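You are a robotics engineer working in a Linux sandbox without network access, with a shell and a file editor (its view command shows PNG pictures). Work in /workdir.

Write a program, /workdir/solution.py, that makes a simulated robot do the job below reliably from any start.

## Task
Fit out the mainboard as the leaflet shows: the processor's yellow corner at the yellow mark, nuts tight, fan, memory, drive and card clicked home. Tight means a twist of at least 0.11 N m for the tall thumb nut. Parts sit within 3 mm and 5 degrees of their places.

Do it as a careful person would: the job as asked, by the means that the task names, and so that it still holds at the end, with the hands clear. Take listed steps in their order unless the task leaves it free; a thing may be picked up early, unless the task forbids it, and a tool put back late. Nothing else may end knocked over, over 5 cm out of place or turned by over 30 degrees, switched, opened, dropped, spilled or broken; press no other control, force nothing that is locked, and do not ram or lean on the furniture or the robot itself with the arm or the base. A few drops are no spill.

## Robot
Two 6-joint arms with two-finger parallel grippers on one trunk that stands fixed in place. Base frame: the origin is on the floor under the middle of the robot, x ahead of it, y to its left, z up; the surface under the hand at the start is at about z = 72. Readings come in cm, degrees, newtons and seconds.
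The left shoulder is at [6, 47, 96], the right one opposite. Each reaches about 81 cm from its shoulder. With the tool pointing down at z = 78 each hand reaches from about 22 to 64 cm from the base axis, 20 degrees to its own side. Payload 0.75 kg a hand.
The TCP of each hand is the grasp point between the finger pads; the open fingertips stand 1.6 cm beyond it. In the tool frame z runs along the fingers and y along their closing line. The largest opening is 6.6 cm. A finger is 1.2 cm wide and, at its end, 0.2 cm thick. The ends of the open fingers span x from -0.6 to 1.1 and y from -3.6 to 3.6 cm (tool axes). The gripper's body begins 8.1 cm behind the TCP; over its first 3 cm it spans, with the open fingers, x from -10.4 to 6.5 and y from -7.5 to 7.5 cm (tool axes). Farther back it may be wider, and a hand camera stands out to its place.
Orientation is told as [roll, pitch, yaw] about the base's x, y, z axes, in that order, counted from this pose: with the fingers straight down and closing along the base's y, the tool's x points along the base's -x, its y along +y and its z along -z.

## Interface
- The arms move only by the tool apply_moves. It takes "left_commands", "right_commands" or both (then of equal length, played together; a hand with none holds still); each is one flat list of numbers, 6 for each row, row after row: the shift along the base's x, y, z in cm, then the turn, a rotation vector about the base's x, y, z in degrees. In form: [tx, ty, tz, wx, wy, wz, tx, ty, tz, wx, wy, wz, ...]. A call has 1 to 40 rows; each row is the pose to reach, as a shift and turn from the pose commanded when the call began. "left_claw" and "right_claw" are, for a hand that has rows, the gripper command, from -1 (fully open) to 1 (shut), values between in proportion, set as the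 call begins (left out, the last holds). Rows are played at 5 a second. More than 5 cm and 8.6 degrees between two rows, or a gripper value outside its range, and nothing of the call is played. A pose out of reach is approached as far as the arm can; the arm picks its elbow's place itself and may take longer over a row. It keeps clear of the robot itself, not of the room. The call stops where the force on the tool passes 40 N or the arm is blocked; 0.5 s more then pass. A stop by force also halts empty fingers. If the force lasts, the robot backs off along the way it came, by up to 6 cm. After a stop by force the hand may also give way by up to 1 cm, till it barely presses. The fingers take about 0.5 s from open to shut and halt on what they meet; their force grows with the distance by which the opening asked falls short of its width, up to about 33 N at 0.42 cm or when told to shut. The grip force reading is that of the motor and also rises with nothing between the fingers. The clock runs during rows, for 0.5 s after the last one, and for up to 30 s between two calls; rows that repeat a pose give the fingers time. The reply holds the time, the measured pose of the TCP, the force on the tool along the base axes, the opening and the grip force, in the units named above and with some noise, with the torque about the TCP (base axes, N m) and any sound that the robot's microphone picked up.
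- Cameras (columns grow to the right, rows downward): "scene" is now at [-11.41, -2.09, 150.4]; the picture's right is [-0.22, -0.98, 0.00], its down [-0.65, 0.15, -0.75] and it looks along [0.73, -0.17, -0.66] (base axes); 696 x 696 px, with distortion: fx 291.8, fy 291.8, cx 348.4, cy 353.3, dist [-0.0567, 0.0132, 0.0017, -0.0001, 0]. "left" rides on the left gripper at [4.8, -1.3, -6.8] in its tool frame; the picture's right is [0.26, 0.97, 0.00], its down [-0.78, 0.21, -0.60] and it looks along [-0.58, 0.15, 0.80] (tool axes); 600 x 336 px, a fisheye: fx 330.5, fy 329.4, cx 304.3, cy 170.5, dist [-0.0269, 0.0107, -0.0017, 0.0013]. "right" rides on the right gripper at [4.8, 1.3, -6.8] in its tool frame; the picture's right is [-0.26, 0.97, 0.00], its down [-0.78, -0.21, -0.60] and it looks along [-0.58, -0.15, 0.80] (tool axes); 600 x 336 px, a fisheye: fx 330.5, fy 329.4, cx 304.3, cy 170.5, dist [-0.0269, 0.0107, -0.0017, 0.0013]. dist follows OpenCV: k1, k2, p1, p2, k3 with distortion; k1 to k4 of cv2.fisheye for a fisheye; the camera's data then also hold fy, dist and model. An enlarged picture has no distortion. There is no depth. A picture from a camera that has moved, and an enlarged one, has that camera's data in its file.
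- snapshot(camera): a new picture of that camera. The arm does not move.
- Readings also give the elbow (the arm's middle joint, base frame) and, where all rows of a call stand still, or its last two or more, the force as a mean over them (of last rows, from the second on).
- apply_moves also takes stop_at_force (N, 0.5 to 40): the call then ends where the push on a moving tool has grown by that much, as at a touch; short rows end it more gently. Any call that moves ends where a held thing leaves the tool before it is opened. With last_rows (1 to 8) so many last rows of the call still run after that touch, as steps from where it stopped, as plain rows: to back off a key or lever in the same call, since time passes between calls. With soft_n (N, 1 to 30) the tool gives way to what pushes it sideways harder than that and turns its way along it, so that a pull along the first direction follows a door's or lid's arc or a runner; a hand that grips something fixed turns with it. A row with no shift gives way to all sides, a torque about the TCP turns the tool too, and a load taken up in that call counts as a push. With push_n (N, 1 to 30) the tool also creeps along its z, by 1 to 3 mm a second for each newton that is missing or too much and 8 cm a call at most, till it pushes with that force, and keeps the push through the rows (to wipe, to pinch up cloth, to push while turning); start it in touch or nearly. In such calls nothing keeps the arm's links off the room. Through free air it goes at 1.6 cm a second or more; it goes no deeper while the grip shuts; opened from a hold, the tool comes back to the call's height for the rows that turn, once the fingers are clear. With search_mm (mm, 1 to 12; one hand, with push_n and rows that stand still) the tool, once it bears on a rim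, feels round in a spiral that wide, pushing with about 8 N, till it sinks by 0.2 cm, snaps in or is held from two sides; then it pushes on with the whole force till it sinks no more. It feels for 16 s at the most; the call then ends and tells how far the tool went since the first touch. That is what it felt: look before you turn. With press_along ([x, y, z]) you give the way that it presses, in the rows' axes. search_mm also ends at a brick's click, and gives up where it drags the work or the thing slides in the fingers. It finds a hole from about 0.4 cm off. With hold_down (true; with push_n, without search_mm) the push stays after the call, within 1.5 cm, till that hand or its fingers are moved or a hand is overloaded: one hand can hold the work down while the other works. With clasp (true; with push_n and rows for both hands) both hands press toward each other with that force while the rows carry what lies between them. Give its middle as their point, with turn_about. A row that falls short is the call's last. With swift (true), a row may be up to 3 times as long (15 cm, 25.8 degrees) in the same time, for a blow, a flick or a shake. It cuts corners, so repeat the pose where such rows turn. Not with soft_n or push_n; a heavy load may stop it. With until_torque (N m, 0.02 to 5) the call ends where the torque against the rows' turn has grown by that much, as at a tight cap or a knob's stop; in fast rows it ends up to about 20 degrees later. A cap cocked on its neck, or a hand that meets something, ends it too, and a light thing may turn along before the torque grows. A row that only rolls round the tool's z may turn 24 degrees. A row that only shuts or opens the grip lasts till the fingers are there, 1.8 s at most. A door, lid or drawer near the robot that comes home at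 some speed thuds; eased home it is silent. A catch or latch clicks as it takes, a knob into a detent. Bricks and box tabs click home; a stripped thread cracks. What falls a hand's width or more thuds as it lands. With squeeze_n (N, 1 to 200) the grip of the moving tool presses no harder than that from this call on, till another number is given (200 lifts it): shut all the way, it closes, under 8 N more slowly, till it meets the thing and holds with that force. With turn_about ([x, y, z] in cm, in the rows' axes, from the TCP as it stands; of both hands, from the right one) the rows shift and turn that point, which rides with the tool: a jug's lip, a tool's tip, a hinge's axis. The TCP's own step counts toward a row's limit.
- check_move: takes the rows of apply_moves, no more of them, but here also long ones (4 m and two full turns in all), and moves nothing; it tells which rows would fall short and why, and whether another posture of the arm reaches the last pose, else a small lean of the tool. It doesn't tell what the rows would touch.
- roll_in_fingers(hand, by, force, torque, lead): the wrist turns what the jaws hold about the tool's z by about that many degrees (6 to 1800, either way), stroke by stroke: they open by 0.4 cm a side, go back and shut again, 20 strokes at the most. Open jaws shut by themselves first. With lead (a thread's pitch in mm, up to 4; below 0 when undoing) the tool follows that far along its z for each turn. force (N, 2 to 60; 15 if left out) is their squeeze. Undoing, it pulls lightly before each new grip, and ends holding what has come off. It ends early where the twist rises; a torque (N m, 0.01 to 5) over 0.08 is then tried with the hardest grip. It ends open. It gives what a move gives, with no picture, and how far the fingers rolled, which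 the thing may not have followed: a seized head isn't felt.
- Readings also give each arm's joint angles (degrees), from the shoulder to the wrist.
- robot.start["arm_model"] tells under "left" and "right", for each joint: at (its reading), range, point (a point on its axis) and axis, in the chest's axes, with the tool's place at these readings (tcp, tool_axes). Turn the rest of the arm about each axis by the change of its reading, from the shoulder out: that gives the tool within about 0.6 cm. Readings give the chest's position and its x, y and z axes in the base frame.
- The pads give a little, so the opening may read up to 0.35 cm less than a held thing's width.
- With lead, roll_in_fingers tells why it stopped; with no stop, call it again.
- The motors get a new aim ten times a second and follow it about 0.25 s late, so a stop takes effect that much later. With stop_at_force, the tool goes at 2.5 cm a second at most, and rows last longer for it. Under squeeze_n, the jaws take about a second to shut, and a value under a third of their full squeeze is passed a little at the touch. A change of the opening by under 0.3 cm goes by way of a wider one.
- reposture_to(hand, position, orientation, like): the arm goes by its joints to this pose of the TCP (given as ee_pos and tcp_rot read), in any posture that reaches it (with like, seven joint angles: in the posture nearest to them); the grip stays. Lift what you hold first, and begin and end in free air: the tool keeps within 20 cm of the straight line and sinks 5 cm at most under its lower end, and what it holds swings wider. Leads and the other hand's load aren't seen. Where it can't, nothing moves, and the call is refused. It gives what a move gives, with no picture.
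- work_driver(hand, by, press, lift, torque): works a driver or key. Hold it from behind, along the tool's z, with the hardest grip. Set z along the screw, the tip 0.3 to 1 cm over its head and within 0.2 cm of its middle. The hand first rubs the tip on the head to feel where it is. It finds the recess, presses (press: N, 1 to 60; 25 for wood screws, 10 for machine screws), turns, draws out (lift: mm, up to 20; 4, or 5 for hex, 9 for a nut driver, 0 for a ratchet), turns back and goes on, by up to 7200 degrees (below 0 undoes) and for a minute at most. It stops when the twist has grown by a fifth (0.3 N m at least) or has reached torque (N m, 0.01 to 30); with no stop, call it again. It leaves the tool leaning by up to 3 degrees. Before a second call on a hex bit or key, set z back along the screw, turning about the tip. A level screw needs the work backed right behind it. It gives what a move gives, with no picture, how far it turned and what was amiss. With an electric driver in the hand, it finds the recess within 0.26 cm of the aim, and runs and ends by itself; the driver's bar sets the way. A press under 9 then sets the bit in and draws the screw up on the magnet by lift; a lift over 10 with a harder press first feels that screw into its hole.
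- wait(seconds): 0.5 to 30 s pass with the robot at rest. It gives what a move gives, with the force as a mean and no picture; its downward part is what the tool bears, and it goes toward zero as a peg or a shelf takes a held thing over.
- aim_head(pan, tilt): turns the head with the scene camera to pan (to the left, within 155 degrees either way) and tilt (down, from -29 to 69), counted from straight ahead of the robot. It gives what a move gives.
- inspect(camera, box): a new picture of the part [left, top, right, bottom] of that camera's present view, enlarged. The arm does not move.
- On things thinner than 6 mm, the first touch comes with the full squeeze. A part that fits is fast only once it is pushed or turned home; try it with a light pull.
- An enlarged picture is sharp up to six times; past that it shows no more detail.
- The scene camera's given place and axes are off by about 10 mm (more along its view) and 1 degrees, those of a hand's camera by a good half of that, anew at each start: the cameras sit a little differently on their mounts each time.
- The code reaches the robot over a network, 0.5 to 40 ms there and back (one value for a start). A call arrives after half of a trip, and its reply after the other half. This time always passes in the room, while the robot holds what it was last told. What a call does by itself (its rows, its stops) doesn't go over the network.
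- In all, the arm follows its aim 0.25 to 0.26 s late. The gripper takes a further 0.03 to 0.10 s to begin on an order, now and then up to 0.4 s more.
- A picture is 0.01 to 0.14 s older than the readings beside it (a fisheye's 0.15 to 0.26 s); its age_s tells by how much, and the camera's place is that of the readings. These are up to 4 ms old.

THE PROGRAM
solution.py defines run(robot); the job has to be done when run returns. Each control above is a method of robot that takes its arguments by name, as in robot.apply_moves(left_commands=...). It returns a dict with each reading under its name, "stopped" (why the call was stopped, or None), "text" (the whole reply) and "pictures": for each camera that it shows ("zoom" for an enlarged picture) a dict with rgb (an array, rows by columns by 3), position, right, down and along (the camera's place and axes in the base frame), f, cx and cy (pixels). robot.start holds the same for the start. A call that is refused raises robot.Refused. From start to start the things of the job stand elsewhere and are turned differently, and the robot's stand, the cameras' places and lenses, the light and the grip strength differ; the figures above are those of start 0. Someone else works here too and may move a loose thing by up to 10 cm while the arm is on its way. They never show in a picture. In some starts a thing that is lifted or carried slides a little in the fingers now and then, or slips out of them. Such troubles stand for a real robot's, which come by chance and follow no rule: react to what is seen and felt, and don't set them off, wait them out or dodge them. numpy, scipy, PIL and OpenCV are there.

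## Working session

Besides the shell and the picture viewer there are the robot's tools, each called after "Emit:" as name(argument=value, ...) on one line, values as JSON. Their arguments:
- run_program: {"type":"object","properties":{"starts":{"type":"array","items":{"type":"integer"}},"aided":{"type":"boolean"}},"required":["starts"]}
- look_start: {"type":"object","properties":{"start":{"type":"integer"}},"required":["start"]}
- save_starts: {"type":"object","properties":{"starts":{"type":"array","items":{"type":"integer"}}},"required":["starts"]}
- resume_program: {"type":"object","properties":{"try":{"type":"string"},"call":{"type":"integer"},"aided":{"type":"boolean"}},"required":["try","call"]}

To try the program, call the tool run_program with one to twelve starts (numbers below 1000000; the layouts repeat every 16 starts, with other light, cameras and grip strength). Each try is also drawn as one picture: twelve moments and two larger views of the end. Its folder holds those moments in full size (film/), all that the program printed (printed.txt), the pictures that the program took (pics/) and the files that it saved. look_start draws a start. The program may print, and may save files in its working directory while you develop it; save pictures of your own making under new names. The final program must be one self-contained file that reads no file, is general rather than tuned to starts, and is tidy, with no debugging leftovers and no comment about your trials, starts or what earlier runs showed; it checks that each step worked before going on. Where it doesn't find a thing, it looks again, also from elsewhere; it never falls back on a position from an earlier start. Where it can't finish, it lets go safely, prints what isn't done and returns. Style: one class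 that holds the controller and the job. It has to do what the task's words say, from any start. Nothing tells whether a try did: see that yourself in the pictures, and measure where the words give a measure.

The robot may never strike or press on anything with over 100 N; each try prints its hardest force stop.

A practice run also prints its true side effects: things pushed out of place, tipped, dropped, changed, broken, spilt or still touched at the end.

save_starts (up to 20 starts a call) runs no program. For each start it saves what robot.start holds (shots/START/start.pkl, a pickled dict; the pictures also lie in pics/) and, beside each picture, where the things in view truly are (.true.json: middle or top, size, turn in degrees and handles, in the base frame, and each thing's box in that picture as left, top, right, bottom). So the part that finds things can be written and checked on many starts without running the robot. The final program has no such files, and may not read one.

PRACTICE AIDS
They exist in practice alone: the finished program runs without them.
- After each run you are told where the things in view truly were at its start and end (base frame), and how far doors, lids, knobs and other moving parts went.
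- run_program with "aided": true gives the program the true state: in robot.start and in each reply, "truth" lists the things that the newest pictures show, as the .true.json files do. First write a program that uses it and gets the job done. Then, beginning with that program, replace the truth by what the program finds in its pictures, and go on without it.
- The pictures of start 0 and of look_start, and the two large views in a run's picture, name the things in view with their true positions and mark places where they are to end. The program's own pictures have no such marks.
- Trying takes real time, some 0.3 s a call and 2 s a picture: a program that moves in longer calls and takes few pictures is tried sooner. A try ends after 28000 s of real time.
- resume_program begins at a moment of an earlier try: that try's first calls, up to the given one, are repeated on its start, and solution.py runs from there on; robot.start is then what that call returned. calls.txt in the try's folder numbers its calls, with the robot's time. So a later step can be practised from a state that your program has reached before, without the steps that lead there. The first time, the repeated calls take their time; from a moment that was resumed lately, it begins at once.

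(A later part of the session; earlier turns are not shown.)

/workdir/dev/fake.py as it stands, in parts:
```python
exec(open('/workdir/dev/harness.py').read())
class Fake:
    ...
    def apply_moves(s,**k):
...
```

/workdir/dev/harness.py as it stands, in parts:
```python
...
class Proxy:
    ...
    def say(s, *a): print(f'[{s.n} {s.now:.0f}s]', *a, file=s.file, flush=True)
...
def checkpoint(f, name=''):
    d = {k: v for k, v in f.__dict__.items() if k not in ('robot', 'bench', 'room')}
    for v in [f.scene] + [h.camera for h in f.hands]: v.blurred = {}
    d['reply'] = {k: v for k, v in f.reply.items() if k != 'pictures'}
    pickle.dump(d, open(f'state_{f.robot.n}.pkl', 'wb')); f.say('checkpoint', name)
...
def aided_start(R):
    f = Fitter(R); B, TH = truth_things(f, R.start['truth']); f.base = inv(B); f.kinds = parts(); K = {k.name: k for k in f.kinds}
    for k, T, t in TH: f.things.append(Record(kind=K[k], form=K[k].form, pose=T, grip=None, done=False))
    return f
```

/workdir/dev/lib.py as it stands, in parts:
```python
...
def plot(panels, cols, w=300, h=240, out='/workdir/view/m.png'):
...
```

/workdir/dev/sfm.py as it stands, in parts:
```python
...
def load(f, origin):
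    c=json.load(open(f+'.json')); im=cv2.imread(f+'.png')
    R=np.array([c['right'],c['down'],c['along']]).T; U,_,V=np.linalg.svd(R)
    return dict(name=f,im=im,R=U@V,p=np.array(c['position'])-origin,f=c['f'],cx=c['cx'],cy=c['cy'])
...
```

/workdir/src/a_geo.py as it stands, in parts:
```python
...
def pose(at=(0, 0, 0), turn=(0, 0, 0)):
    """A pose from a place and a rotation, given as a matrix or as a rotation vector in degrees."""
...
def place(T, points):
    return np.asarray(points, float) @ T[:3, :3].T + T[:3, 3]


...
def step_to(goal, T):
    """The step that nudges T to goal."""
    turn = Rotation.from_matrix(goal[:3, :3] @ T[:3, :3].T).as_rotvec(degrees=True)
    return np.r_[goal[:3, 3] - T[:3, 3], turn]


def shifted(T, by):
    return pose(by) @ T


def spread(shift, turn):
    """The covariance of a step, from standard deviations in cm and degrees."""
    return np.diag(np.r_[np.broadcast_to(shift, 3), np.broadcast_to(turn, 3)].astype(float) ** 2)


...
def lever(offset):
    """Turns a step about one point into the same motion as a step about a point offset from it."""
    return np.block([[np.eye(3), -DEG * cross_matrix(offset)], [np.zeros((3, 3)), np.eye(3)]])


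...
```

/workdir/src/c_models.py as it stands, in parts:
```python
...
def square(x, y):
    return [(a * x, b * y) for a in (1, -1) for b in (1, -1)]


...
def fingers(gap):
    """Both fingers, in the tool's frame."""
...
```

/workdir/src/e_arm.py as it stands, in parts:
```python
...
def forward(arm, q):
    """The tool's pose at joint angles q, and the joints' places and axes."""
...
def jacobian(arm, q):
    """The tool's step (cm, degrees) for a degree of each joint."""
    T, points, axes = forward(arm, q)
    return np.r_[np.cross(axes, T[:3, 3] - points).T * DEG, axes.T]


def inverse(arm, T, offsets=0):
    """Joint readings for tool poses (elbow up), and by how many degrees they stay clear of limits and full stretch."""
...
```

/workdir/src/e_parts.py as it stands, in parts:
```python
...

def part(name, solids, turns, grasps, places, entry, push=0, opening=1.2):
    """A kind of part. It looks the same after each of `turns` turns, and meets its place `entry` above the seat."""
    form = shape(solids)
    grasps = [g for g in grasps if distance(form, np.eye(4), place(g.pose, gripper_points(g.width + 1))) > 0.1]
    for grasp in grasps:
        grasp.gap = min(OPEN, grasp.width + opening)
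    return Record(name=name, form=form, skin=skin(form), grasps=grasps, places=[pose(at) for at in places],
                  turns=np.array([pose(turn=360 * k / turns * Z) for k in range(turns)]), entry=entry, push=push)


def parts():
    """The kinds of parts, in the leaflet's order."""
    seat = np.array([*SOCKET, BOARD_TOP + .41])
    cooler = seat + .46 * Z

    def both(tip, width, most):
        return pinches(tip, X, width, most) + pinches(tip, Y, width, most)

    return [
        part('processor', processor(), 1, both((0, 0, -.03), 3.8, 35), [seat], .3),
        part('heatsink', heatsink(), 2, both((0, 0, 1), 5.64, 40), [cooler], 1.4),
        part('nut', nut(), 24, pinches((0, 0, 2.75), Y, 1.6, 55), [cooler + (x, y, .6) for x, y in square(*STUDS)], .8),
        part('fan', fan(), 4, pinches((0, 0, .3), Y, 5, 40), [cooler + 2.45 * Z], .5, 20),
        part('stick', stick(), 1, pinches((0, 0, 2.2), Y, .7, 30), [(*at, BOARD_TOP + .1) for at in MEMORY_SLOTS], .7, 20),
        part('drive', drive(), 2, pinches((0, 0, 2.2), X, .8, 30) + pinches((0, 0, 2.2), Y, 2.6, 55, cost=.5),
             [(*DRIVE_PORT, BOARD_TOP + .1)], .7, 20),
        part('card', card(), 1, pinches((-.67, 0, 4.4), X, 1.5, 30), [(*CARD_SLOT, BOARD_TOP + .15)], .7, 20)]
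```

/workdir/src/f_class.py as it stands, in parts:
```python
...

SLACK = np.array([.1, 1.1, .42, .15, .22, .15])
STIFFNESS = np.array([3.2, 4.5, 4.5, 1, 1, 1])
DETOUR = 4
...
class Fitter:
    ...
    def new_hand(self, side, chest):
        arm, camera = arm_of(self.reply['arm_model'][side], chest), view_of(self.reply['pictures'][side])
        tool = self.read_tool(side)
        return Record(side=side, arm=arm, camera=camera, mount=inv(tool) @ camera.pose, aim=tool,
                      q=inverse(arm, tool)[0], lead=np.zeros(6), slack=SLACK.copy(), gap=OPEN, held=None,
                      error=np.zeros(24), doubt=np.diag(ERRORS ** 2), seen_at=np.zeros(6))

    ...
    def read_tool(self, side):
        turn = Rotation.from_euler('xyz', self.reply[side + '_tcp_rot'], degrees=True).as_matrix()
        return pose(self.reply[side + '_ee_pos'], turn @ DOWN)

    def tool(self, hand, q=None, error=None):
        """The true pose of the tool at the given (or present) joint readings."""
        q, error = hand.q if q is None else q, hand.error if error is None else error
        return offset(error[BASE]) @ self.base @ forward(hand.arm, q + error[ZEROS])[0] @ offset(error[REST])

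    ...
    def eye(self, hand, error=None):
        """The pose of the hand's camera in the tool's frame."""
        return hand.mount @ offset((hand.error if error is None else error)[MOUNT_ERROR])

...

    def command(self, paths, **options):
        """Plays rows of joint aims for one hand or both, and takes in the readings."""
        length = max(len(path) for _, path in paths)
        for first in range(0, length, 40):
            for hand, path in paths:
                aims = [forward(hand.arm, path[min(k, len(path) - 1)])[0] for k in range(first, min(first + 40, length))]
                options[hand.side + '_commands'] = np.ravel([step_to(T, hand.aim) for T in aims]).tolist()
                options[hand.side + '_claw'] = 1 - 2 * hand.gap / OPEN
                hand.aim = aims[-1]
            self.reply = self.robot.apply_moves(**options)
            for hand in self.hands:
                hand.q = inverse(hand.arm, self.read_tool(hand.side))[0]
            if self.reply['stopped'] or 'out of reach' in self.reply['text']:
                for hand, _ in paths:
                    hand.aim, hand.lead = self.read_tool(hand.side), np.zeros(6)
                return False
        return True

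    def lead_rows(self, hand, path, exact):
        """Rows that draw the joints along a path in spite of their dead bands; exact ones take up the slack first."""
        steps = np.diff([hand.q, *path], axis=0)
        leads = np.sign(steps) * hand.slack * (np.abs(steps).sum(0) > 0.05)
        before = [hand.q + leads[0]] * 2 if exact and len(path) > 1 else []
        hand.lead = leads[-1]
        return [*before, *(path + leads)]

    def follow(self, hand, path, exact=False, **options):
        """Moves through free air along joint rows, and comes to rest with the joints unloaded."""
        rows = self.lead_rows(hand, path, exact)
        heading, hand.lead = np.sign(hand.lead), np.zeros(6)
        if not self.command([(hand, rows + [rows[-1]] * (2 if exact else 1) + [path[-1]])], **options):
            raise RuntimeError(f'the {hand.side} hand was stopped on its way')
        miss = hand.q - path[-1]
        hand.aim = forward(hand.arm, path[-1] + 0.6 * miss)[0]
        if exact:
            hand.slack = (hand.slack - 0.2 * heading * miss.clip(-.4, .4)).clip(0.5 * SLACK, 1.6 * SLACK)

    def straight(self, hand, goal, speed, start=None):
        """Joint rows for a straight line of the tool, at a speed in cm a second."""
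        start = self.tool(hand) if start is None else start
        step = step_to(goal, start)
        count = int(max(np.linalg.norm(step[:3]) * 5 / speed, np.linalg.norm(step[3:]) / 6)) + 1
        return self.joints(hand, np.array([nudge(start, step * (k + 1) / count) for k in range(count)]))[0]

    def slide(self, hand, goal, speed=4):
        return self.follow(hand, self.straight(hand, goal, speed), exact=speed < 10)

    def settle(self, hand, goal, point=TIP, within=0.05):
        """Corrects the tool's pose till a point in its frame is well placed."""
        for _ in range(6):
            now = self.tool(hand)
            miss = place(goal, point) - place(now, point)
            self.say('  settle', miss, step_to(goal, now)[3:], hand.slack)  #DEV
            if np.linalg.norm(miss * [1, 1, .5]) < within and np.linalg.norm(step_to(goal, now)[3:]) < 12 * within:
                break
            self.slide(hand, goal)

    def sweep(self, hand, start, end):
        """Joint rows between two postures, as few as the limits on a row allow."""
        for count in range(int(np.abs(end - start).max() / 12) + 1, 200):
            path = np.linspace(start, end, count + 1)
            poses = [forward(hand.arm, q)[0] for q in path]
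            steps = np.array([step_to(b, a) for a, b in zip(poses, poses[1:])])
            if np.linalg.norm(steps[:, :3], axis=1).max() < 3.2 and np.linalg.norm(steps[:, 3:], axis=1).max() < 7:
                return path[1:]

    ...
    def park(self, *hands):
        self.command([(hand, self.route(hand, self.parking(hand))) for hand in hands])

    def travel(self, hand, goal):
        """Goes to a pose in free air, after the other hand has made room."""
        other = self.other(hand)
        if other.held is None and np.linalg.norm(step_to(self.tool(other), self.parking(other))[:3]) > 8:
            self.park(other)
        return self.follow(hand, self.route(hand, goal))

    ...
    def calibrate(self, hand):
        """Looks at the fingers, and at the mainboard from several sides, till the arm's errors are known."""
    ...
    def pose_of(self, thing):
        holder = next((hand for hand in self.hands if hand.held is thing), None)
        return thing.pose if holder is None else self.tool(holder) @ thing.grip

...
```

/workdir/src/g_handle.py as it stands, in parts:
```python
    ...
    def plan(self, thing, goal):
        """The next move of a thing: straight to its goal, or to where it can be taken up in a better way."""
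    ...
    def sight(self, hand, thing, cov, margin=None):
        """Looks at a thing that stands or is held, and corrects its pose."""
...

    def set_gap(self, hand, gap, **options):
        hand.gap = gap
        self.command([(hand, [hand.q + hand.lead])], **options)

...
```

View /workdir/view/m.png

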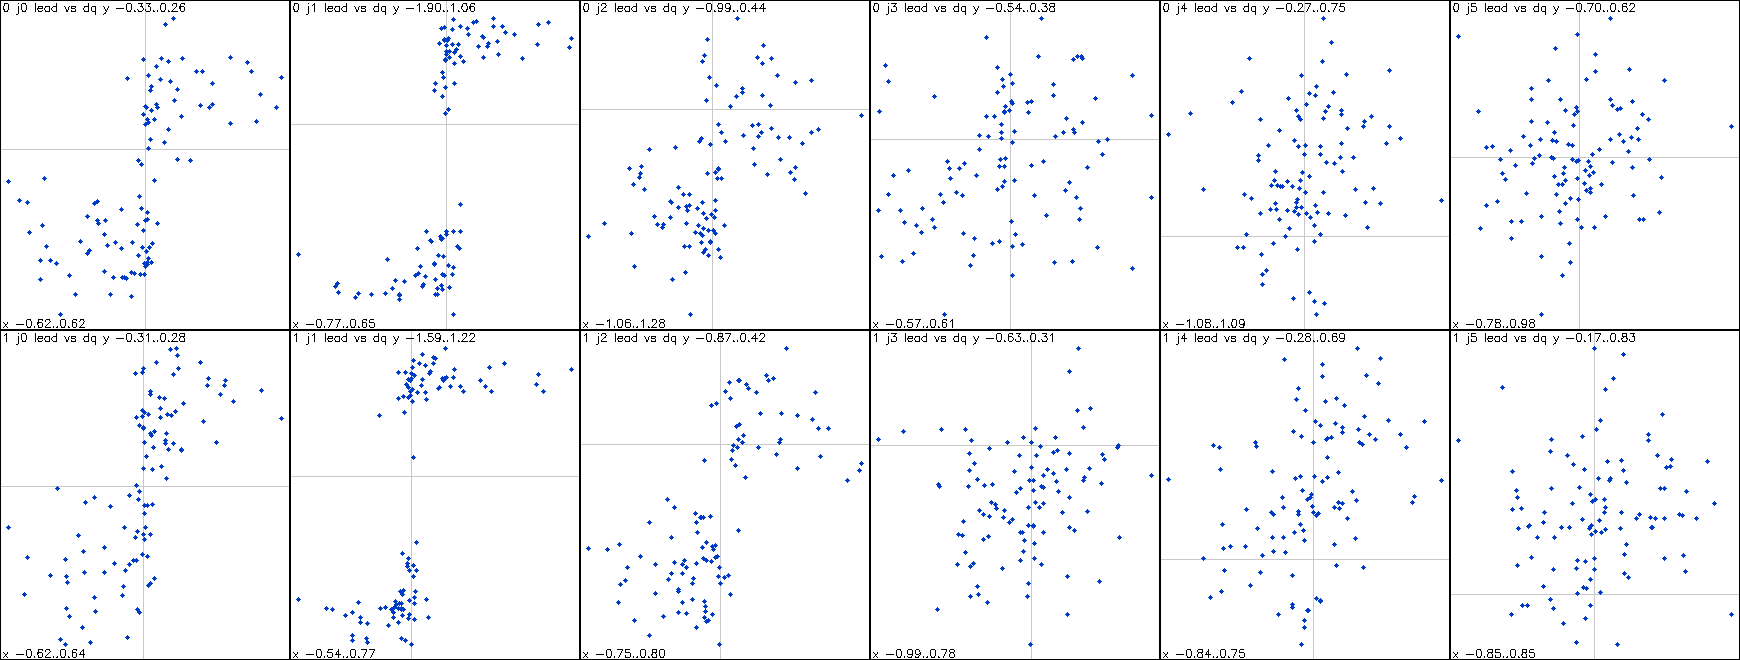

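```bash
cd /workdir; cat > dev/t22.py <<'E'
exec(open('/workdir/dev/lib.py').read())
rec=pickle.load(open('runs/011_start7/rec.pkl','rb')); P_=[]
for h in (0,1):
    A=np.array([r[h][0] for r in rec]); Q=np.array([r[h][1] for r in rec]); t=np.array([r[h][2] for r in rec])
    dq=np.diff(Q,axis=0); da=np.diff(A,axis=0); L=(A-Q)[1:]; s=np.sign(da)
    for k in range(1,len(s)): s[k]=np.where(s[k]==0,s[k-1],s[k])
    E=np.zeros_like(L)
    for j in range(6):
        M=np.c_[s[:,j],np.ones(len(s))]; c=np.linalg.lstsq(M,L[:,j],rcond=None)[0]; E[:,j]=L[:,j]-M@c
        e=E[:,j]; print(h,j,c,e.std().round(3),[np.corrcoef(e[k:],e[:-k])[0,1].round(2) for k in (1,2,3,4,6,10)])
        if j in (0,3,4,5): P_.append((f'{h} j{j}',[(t[1:],e)]))
    print(np.corrcoef(E.T))
plot(P_,2,w=800,h=190)
E
python3 dev/t22.py
```

```text
0 0 [ 0.14 -0.05] 0.065 [np.float64(0.3), np.float64(0.2), np.float64(0.15), np.float64(0.06), np.float64(0.2), np.float64(-0.03)]
0 1 [ 1.1  -0.35] 0.231 [np.float64(0.62), np.float64(0.47), np.float64(0.33), np.float64(0.32), np.float64(0.17), np.float64(-0.03)]
0 2 [ 0.24 -0.29] 0.182 [np.float64(0.37), np.float64(0.34), np.float64(0.17), np.float64(0.14), np.float64(0.07), np.float64(0.04)]
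0 3 [ 0.09 -0.06] 0.177 [np.float64(0.54), np.float64(0.37), np.float64(0.3), np.float64(0.31), np.float64(0.2), np.float64(0.21)]
0 4 [0.12 0.22] 0.171 [np.float64(0.13), np.float64(0.04), np.float64(-0.02), np.float64(0.02), np.float64(0.03), np.float64(0.0)]
0 5 [0.08 0.  ] 0.222 [np.float64(0.52), np.float64(0.37), np.float64(0.35), np.float64(0.4), np.float64(0.16), np.float64(0.28)]
[[ 1.   -0.   -0.02 -0.38  0.06  0.28]
 [-0.    1.   -0.45  0.08  0.25  0.02]
 [-0.02 -0.45  1.    0.14 -0.54 -0.13]
 [-0.38  0.08  0.14  1.   -0.2  -0.63]
 [ 0.06  0.25 -0.54 -0.2   1.    0.13]
 [ 0.28  0.02 -0.13 -0.63  0.13  1.  ]]
1 0 [ 0.14 -0.  ] 0.085 [np.float64(0.28), np.float64(0.19), np.float64(0.06), np.float64(0.05), np.float64(-0.04), np.float64(0.12)]
1 1 [ 1.06 -0.16] 0.194 [np.float64(0.46), np.float64(0.1), np.float64(-0.09), np.float64(-0.14), np.float64(0.04), np.float64(0.03)]
1 2 [ 0.32 -0.23] 0.148 [np.float64(0.43), np.float64(0.28), np.float64(0.14), np.float64(0.05), np.float64(0.04), np.float64(-0.18)]
1 3 [ 0.08 -0.16] 0.149 [np.float64(0.26), np.float64(0.12), np.float64(0.1), np.float64(0.12), np.float64(0.09), np.float64(0.05)]
1 4 [0.16 0.24] 0.159 [np.float64(0.32), np.float64(0.2), np.float64(0.01), np.float64(0.01), np.float64(0.09), np.float64(0.06)]
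1 5 [0.11 0.26] 0.171 [np.float64(0.14), np.float64(0.11), np.float64(0.02), np.float64(-0.09), np.float64(-0.03), np.float64(0.15)]
[[ 1.   -0.01  0.07 -0.43  0.04  0.38]
 [-0.01  1.   -0.1   0.14  0.17  0.16]
 [ 0.07 -0.1   1.   -0.03 -0.46 -0.13]
 [-0.43  0.14 -0.03  1.    0.09 -0.6 ]
 [ 0.04  0.17 -0.46  0.09  1.    0.14]
 [ 0.38  0.16 -0.13 -0.6   0.14  1.  ]]
```

View /workdir/view/m.png

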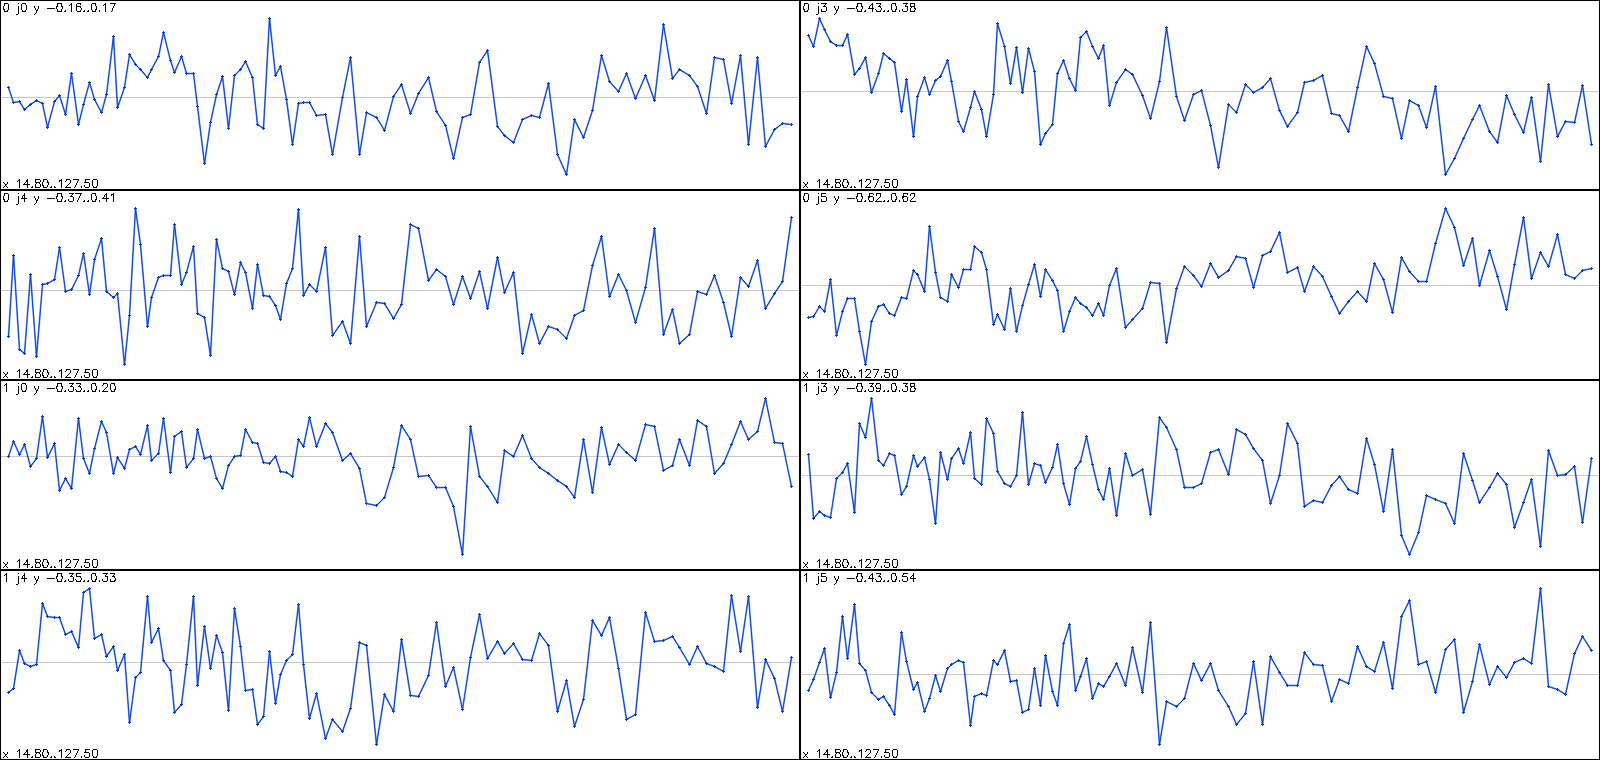

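```bash
cd /workdir; python3 - <<'E'
s=open('src/f_class.py').read()
s=s.replace('''SLACK = np.array([.1, 1.1, .42, .15, .22, .15])
''','''# What keeps the joints from their aims: an offset of the commanded pose, their sag, their dead bands and a load.
AIM, SAG, SLACK, LOAD = slice(0, 6), slice(6, 12), slice(12, 18), 18
LAG = np.r_[np.zeros(12), .13, 1.15, .35, .1, .14, .1, 0]
LAG_DOUBT = np.r_[.5, .5, .5, .6, .6, .6, .03, .2, .15, .1, .1, .05, .04, .15, .1, .05, .05, .05, 0]
''')
s=s.replace("lead=np.zeros(6), slack=SLACK.copy(), gap=OPEN","row=None, lag=LAG.copy(), lag_doubt=np.diag(LAG_DOUBT ** 2), gap=OPEN")
a=s.index("    def command("); b=s.index("    def straight(")
s=s[:a]+'''    def command(self, paths, **options):
        """Plays rows of joint aims for one hand or both, and takes in the readings."""
        length = max(len(path) for _, path in paths)
        for first in range(0, length, 40):
            for hand, path in paths:
                aims = [forward(hand.arm, path[min(k, len(path) - 1)])[0] for k in range(first, min(first + 40, length))]
                options[hand.side + '_commands'] = np.ravel([step_to(T, hand.aim) for T in aims]).tolist()
                options[hand.side + '_claw'] = 1 - 2 * hand.gap / OPEN
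                hand.aim, hand.row = aims[-1], path[-1]
            self.reply = self.robot.apply_moves(**options)
            for hand in self.hands:
                hand.q = inverse(hand.arm, self.read_tool(hand.side))[0]
            if self.reply['stopped'] or 'out of reach' in self.reply['text']:
                for hand, _ in paths:
                    hand.aim, hand.row, hand.lag[AIM] = self.read_tool(hand.side), hand.q, 0
                    hand.lag_doubt[AIM, AIM] += spread(.5, .6)
                return False
        return True

    def lag_terms(self, hand, q, heading):
        """How each cause of lag adds to the lead that the joints need at q, going the way of heading."""
        slopes, turn = jacobian(hand.arm, q), forward(hand.arm, q)[0][:3, :3]
        return np.c_[inv(slopes) @ np.block([[np.eye(3), 0 * turn], [0 * turn, turn]]), np.eye(6), np.diag(heading * np.ones(6)),
                     slopes[2] / (100 * DEG * STIFFNESS)]

    def aim_for(self, hand, q, heading=0):
        return q + self.lag_terms(hand, q, heading) @ hand.lag

    def lead_rows(self, hand, path, exact):
        """Rows that draw the joints along a path in spite of their lag; exact ones take up the slack first."""
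        steps = np.diff([hand.q, *path], axis=0)
        headings = np.sign(steps) * (np.abs(steps).sum(0) / 0.1).clip(0, 1)
        rows = [self.aim_for(hand, q, heading) for q, heading in zip(path, headings)]
        before = [self.aim_for(hand, hand.q, headings[0])] * exact
        return before + rows + rows[-1:] * (2 if exact else 3), headings[-1]

    def follow(self, hand, path, exact=False):
        """Moves through free air along joint rows, comes to rest with the joints unloaded, and learns their lag."""
        rows, heading = self.lead_rows(hand, path, exact)
        drift = np.abs(path[-1] - hand.q).max() / 100 + 0.01
        if not self.command([(hand, rows + [self.aim_for(hand, path[-1])])]):
            raise RuntimeError(f'the {hand.side} hand was stopped on its way')
        hand.lag_doubt[6:, 6:] += np.diag(LAG_DOUBT[6:] ** 2) * drift * 0.5
        terms = self.lag_terms(hand, path[-1], heading)
        noise = terms[:, AIM] @ spread(.05, .12) @ terms[:, AIM].T + np.eye(6) * (0.06 if exact else 0.3) ** 2
        noise += np.diag(100 * (np.abs(heading) < 1))
        gain = hand.lag_doubt @ terms.T @ inv(terms @ hand.lag_doubt @ terms.T + noise)
        hand.lag = hand.lag + gain @ (path[-1] - hand.q).clip(-1, 1)
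        hand.lag_doubt = hand.lag_doubt - gain @ terms @ hand.lag_doubt
        self.say('    follow', int(exact), len(path), 'miss', place(self.tool(hand), TIP) - place(self.tool(hand, path[-1]), TIP), 'dq', hand.q - path[-1], heading.round(1), 'lag', hand.lag[12:])  #DEV

'''+s[b:]
a=s.index("    def settle("); b=s.index("    def sweep(")
s=s[:a]+'''    def come_down(self, hand, goal, point, within):
        """Lowers the tool to a pose, again if need be, till a point in its frame is well placed sideways."""
        for _ in range(4):
            if self.tool(hand)[2, 3] < goal[2, 3] + 0.2:
                self.slide(hand, shifted(goal, 0.7 * Z))
            self.slide(hand, goal)
            if np.linalg.norm((place(goal, point) - place(self.tool(hand), point))[:2]) < within:
                break

'''+s[b:]
open('src/f_class.py','w').write(s)

s=open('src/g_handle.py').read()
a=s.index("    def set_gap(")
s=s[:a]+'''    def set_gap(self, hand, gap):
        hand.gap = gap
        self.command([(hand, [hand.row])])

    def set_load(self, hand, thing):
        hand.held = thing
        hand.lag[LOAD], hand.lag_doubt[LOAD], hand.lag_doubt[:, LOAD] = 0, 0, 0
        if thing is not None:
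            hand.lag[LOAD], hand.lag_doubt[LOAD, LOAD] = thing.kind.weight, (0.5 * thing.kind.weight) ** 2

    def pick(self, hand, thing, grasp):
        """Takes up a thing, and finds how it lies in the fingers."""
        hand.gap = grasp.gap
        above = place(thing.pose, thing.kind.skin)[:, 2].max() - place(thing.pose @ grasp.pose, TIP)[2] + 0.6
        self.travel(hand, shifted(thing.pose @ grasp.pose, (above + 2) * Z))
        if not self.sight(hand, thing, spread((.4, .4, .3), (2, 2, 4))):
            return False
        self.come_down(hand, shifted(thing.pose @ grasp.pose, above * Z), TIP, 0.2)
        if not self.sight(hand, thing, spread(.15, 1.5), 2):
            return False
        self.slide(hand, thing.pose @ grasp.pose, 3)
        self.say('at grasp', step_to(thing.pose @ grasp.pose, self.tool(hand)))  #DEV
        self.set_gap(hand, 0)
        self.say('gap', self.reply[hand.side + '_finger_gap'], self.reply[hand.side + '_grip_force'])  #DEV
        thing.grip, thing.pose = inv(self.tool(hand)) @ thing.pose, None
        self.set_load(hand, thing)
        self.slide(hand, shifted(self.tool(hand), 2.5 * Z))
        return self.sight(hand, thing, spread(.15, 4), 2)

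    def push_lead(self, hand, q, force):
        """The lead of the joints with which the fingertips press straight down."""
        return (lever(forward(hand.arm, q)[0][:3, :3] @ TIP) @ jacobian(hand.arm, q))[2] * -force / (100 * DEG * STIFFNESS)

    def bear_down(self, hand, goal, force, wiggle=0.0):
        """Lowers the tool toward a pose and presses down with about that force, while the wrist circles by wiggle cm."""
        path = self.straight(hand, goal, 2)
        rows, q = self.lead_rows(hand, path, True)[0][:-2], path[-1]
        count = int(force / 5) + 1
        rows += [rows[-1] + self.push_lead(hand, q, force * (k + 1) / count) for k in range(count)]
        sideways = inv((lever(forward(hand.arm, q)[0][:3, :3] @ TIP) @ jacobian(hand.arm, q))[:2, 3:5])
        sizes = wiggle * np.array([.5, .7, .9, 1, 1, 1, 1, 1, .9, .8, .6, .4] if wiggle else [])
        rows += [rows[-1] + np.r_[0, 0, 0, sideways @ [np.cos(1.1 * k), np.sin(1.1 * k)] * size, 0]
                 for k, size in enumerate(sizes)] + rows[-1:] * 2
        return self.command([(hand, rows)])

    def relax(self, hand):
        self.command([(hand, [self.aim_for(hand, hand.q)] * 2)])

    def line_up(self, hand, to, height):
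        """Brings the held thing right above a pose."""
        thing = hand.held
        self.travel(hand, shifted(to, (height + 2) * Z) @ inv(thing.grip))
        self.sight(hand, thing, spread(.15, 3), 3)
        self.come_down(hand, shifted(to, (height + 1) * Z) @ inv(thing.grip), thing.grip[:3, 3], 1)
        self.sight(hand, thing, spread(.08, 1.5), 2)
        self.come_down(hand, shifted(to, (height + 0.4) * Z) @ inv(thing.grip), thing.grip[:3, 3], 0.1)
        self.say('settled', step_to(shifted(to, (height + .4) * Z), self.pose_of(thing)))  #DEV

    def let_go(self, hand, gap):
        thing = hand.held
        thing.pose = self.pose_of(thing)
        self.set_load(hand, None)
        self.relax(hand)
        self.set_gap(hand, gap)
        above = place(thing.pose, thing.kind.skin)[:, 2].max() - place(self.tool(hand), TIP)[2] + 1
        self.slide(hand, shifted(self.tool(hand), above * Z))

    def put(self, move, thing):
        hand, kind = move.hand, thing.kind
        self.line_up(hand, move.to, kind.entry if move.last else 0.1)
        for force, wiggle in ((2, 0), (2, .3), (kind.push, 0))[:1 + move.last * (1 + (kind.push > 0))]:
            self.bear_down(hand, move.to @ inv(thing.grip), force, wiggle)
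            self.say('down', force, step_to(move.to, self.pose_of(thing)), self.reply[hand.side + '_force'])  #DEV
        self.let_go(hand, move.grasp.gap)
        self.sight(hand, thing, spread(.2, 3), 2)
        self.say('put', step_to(move.to, thing.pose))  #DEV
'''
open('src/g_handle.py','w').write(s)
s=open('src/e_parts.py').read()
s=s.replace("entry, push=0, opening=1.2):","entry, weight, push=0, opening=1.2):").replace("entry=entry, push=push)","entry=entry, weight=weight, push=push)")
s=s.replace("[seat], .3)","[seat], .3, .3)").replace("[cooler], 1.4)","[cooler], 1.4, 2)").replace("square(*STUDS)], .8)","square(*STUDS)], .8, .3)").replace(".5, 20)",".5, .3, 20)").replace("MEMORY_SLOTS], .7, 20)","MEMORY_SLOTS], .7, .3, 20)").replace(".1)], .7, 20)",".1)], .7, .1, 20)").replace(".15)], .7, 20)",".15)], .7, 1.5, 20)")
open('src/e_parts.py','w').write(s)
E
cat > solution.py <<'E'
exec(open('/workdir/dev/harness.py').read())
def run(robot):
    R=Proxy(robot); f=aided_start(R)
    try:
        f.park(*f.hands); f.calibrate(f.left); f.calibrate(f.right)
        for kind in f.kinds[:2]:
            t=[t for t in f.things if t.kind is kind][0]
            for _ in range(2):
                m=f.plan(t,kind.places[0]); f.say(kind.name,m.hand.side,m.grasp.pitch)
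                if not f.pick(m.hand,t,m.grasp): return
                checkpoint(f,'picked')
                f.put(m,t); checkpoint(f,'put')
                if m.last: break
    except Exception: traceback.print_exc()
E
python3 dev/fake.py 12 2>&1 | tail -3
```

```text
  File "fitter", line 278, in calibrate
RuntimeError: the left camera doesn't find the mainboard
28.0
```

Emit:
run_program(starts=[12], aided=true)

```text
start 12: the program ran to its end; ended at 84 s after 38 calls; force stops 0; side effects: none; picture: runs/012_start12/film.png
truly, at the start (base frame, cm): processor middle [37.0, 1.0, 74.4], turned -90.0 degrees; finned heatsink middle [46.6, 15.3, 74.6], turned 15.0 degrees; tall thumb nut middle [24.7, 0.4, 73.9], turned 51.0 degrees; tall thumb nut middle [23.9, 7.8, 73.9], turned -114.0 degrees; tall thumb nut middle [32.7, 14.8, 75.1], turned -4.0 degrees; tall thumb nut middle [24.8, 17.5, 73.9], turned 79.0 degrees; white heatsink fan middle [44.1, 2.9, 73.9], turned 26.0 degrees; red memory stick middle [29.9, -41.5, 75.0], turned -180.0 degrees; red memory stick middle [34.9, -41.5, 75.0], turned -180.0 degrees; plug-in drive middle [32.5, -53.0, 75.0], turned -90.0 degrees; graphics card middle [43.8, -42.0, 76.7], turned -90.0 degrees; test mainboard middle [40.3, -18.0, 75.6], turned -90.0 degrees; blue kit board middle [38.5, -18.0, 73.2], turned -90.0 degrees; mainboard leaflet middle [66.0, -4.7, 85.7], turned -94.0 degrees
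truly, at the end (base frame, cm): processor middle [43.2, -16.3, 76.1], turned -90.0 degrees; finned heatsink middle [39.9, 11.4, 74.6], turned 22.0 degrees; tall thumb nut middle [24.7, 0.4, 73.9], turned 51.0 degrees; tall thumb nut middle [23.9, 7.8, 73.9], turned -114.0 degrees; tall thumb nut middle [32.7, 14.8, 75.1], turned -4.0 degrees; tall thumb nut middle [24.8, 17.5, 73.9], turned 79.0 degrees; white heatsink fan middle [44.1, 2.9, 73.9], turned 26.0 degrees; red memory stick middle [29.9, -41.5, 75.0], turned -180.0 degrees; red memory stick middle [34.9, -41.5, 75.0], turned -180.0 degrees; plug-in drive middle [32.5, -53.0, 75.0], turned -90.0 degrees; graphics card middle [43.8, -42.0, 76.7], turned -90.0 degrees; mainboard leaflet middle [66.0, -4.7, 85.7], turned -94.0 degrees; dropper cap middle [69.3, 33.8, 78.9], turned 0.0 degrees; oil bottle middle [69.3, 33.8, 75.5], turned 0.0 degrees; test mainboard middle [40.3, -18.0, 75.6], turned -90.0 degrees; blue kit board middle [38.5, -18.0, 73.2], turned -90.0 degrees
```

```bash
cd /workdir/runs/012_start12; cat printed.txt; cut -c1-200 log.txt
```

```text
[3 12s]     follow 0 28 miss [-0.23  0.27 -0.7 ] dq [ 0.17 -0.09  1.4  -0.36 -0.84  0.49] [ 1.  1. -1. -1. -1.  1.] lag [0.13 1.13 0.36 0.1  0.14 0.1  0.  ]
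[4 12s] learn 0.67 1054 [-0.53 -0.5  -0.31 -0.1   0.    0.12]
[5 12s] learn 0.82 5725 [-0.16  0.65 -0.09 -0.41  2.72 -1.15]
[6 19s]     follow 0 15 miss [-0.1   0.47 -0.56] dq [-0.56  1.21 -2.15  1.57  3.68 -1.22] [-1.  1. -1.  1. -1. -1.] lag [0.12 1.03 0.39 0.1  0.15 0.09 0.  ]
[7 19s] learn 0.83 6022 [-0.12  0.1   0.08 -0.54  0.15 -0.16]
[10 30s]     follow 0 13 miss [-0.21 -0.2  -0.5 ] dq [-0.49  0.96 -0.36  0.93  1.02 -0.78] [ 1.  1. -1. -1. -1. -1.] lag [0.13 1.09 0.38 0.1  0.15 0.1  0.  ]
[11 30s] learn 0.67 1147 [-0.16  0.28 -0.15  0.06 -0.03  0.3 ]
[12 30s] learn 0.79 6215 [ 0.53  0.3   0.03 -0.72 -2.52  3.36]
[13 36s]     follow 0 14 miss [-0.37 -0.25 -0.39] dq [ 0.51  0.56 -0.08 -0.96  0.99  0.98] [ 1.  1. -1. -1. -1.  1.] lag [0.13 0.96 0.43 0.1  0.16 0.09 0.  ]
[14 36s] learn 0.79 5853 [ 0.02  0.01  0.04  0.25 -0.02 -0.01]
[14 36s] processor right 5
[15 41s]     follow 0 12 miss [-0.36 -0.3  -0.48] dq [ 0.2   0.46 -0.   -0.2   0.77  0.14] [ 1.  1. -1.  1.  1.  1.] lag [0.13 0.89 0.47 0.1  0.14 0.1  0.  ]
[16 41s] learn 0.77 2207 [ 0.14  0.02  0.11 -0.68 -0.09  0.27]
[16 41s] sight processor True 0.87 547 [ 0.04 -0.07 -0.02 -0.11 -0.24 -0.04]
[17 44s]     follow 1 3 miss [-0.3  -0.21 -0.5 ] dq [ 0.07  0.45  0.09  0.19  0.32 -0.1 ] [-0.8  1.  -1.  -1.  -1.  -0.4] lag [0.12 0.74 0.52 0.12 0.16 0.1  0.  ]
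[18 46s]     follow 1 2 miss [-0.31 -0.41 -1.12] dq [ 0.09  0.89  0.47 -0.15 -0.24 -0.07] [-0.7 -1.  -1.  -1.   1.   1. ] lag [0.12 1.26 0.58 0.11 0.14 0.1  0.  ]
[19 48s]     follow 1 1 miss [-0.01 -0.01  0.2 ] dq [ 0.06 -0.31  0.21 -0.15 -0.    0.18] [-0.9 -1.  -1.   1.  -1.   0.3] lag [0.12 1.21 0.58 0.13 0.15 0.1  0.  ]
[20 48s] sight processor False 0.74 793 [-0.09 -0.22 -0.19 -0.24 -0.18  0.12]
[21 50s]     follow 1 3 miss [-0.12 -0.24 -0.12] dq [ 0.05 -0.28  0.8  -0.23 -0.29  0.17] [-0.2  1.   1.  -1.  -1.  -1. ] lag [0.12 1.23 0.42 0.13 0.16 0.13 0.  ]
[21 50s] at grasp [0.12 0.23 0.12 0.31 0.03 0.03]
[22 51s] gap 3.61 25.8
[23 53s]     follow 1 4 miss [ 0.1   0.05 -0.06] dq [-0.01  0.19 -0.24 -0.11 -0.07 -0.16] [ 0.  -1.  -1.  -0.5  1.   1. ] lag [0.12 1.24 0.4  0.13 0.19 0.14 0.3 ]
[24 53s] sight processor False 0.78 735 [-0.12  0.2   0.36  0.12  4.65 -0.18]
[24 53s] checkpoint picked
[25 58s]     follow 0 10 miss [-0.03  0.02  0.28] dq [ 0.05 -0.54  0.39 -0.01 -0.23  0.11] [-1.  1.  1.  1. -1. -1.] lag [0.13 1.27 0.39 0.13 0.19 0.14 0.29]
[26 58s] learn 0.85 6513 [ 0.1  -0.01  0.13  0.12 -0.14 -0.11]
[26 58s] sight processor True 0.68 736 [-0.    0.02 -0.01  1.35  0.65  0.03]
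[27 61s]     follow 1 2 miss [ 0.07 -0.06  0.11] dq [-0.09 -0.1  -0.08 -0.06  0.21  0.11] [ 1.  1. -1. -1. -1.  1.] lag [0.14 1.3  0.38 0.13 0.2  0.13 0.29]
[28 61s] learn 0.81 4640 [-0.11 -0.05 -0.04 -0.12  0.2  -0.02]
[28 61s] sight processor True 0.73 738 [ 0.   -0.   -0.01 -0.03 -0.36  0.  ]
[29 64s]     follow 1 1 miss [ 0.06 -0.04  0.03] dq [ 0.    0.02 -0.13 -0.28  0.18  0.12] [-0.1  1.  -0.8  1.  -1.  -1. ] lag [0.14 1.31 0.38 0.16 0.2  0.12 0.29]
[29 64s] settled [-0.06  0.04 -0.03  0.2   0.08 -0.06]
[30 65s] down 2 [-0.1   0.01 -0.53 -0.21  0.37 -0.12] [1.1, -0.1, 19.7]
[31 69s] down 2 [-0.29 -0.24 -0.56 -0.41  0.55  0.09] [-8.7, -8.7, 11.7]
[34 73s]     follow 1 3 miss [0.07 0.06 0.35] dq [-0.01 -0.37 -0.1   0.05  0.26 -0.01] [ 0.1 -1.  -1.   0.6  1.  -0.7] lag [0.15 1.18 0.38 0.16 0.19 0.12 0.  ]
[35 73s] learn 0.8 3227 [-0.03 -0.03 -0.    0.05  0.09  0.03]
[35 73s] sight processor True 0.78 687 [-0.04 -0.03 -0.5  -0.89 -0.06  0.52]
[35 73s] put [-0.25 -0.22 -0.07  0.47  0.61 -0.43]
[35 73s] checkpoint put
[35 73s] heatsink left -10
[37 84s]     follow 0 18 miss [-0.52  0.28  0.14] dq [ 0.01 -0.64  0.82  0.42  0.62 -0.16] [ 1.  1. -1. -1. -1.  1.] lag [0.12 1.03 0.44 0.11 0.16 0.09 0.  ]
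[38 84s] sight heatsink False 0.21 667 [ -0.66   1.5   -0.41   3.07   2.63 -10.36]
```

```bash
cd /workdir; ls; ls src dev runs; wc -l src/*.py dev/*.py; cat solution.py
```

```text
dev
pics
runs
shots
solution.py
src
start0
tools
view
dev:
ba.py
exp_head.py
fake.py
harness.py
kin_obs.pkl
lib.py
obs_board.pkl
par.json
scene_poses.pkl
sfm.py
t1.py
t10.py
t11.py
t12.py
t13.py
t14.py
t15.py
t16.py
t17.py
t18.py
t19.py
t2.py
t20.py
t21.py
t22.py
t3.py
t4.py
t5.py
t6.py
t7.py
t8.py
t9.py
views.pkl

runs:
002_start0
003_start1
003_start10
003_start11
003_start14
003_start15
003_start2
003_start4
003_start5
003_start6
003_start7
003_start8
003_start9
004_start3
005_start12
005_start13
006_start3
007_start4
008_start12
009_start7
010_start7
011_start7
012_start12

src:
a_geo.py
b_solids.py
c_models.py
d_vision.py
e_arm.py
e_parts.py
f_class.py
g_handle.py
   72 src/a_geo.py
  108 src/b_solids.py
  135 src/c_models.py
  180 src/d_vision.py
   55 src/e_arm.py
   44 src/e_parts.py
  296 src/f_class.py
  168 src/g_handle.py
   41 dev/ba.py
   29 dev/exp_head.py
   19 dev/fake.py
   41 dev/harness.py
   45 dev/lib.py
   51 dev/sfm.py
    7 dev/t1.py
   11 dev/t10.py
    8 dev/t11.py
   17 dev/t12.py
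   19 dev/t13.py
   13 dev/t14.py
   23 dev/t15.py
   23 dev/t16.py
   15 dev/t17.py
   15 dev/t18.py
    8 dev/t19.py
   15 dev/t2.py
   15 dev/t20.py
   18 dev/t21.py
   13 dev/t22.py
   33 dev/t3.py
    7 dev/t4.py
   15 dev/t5.py
   15 dev/t6.py
    9 dev/t7.py
   56 dev/t8.py
   13 dev/t9.py
 1652 total
exec(open('/workdir/dev/harness.py').read())
def run(robot):
    R=Proxy(robot); f=aided_start(R)
    try:
        f.park(*f.hands); f.calibrate(f.left); f.calibrate(f.right)
        for kind in f.kinds[:2]:
            t=[t for t in f.things if t.kind is kind][0]
            for _ in range(2):
                m=f.plan(t,kind.places[0]); f.say(kind.name,m.hand.side,m.grasp.pitch)
                if not f.pick(m.hand,t,m.grasp): return
                checkpoint(f,'picked')
                f.put(m,t); checkpoint(f,'put')
                if m.last: break
    except Exception: traceback.print_exc()
```

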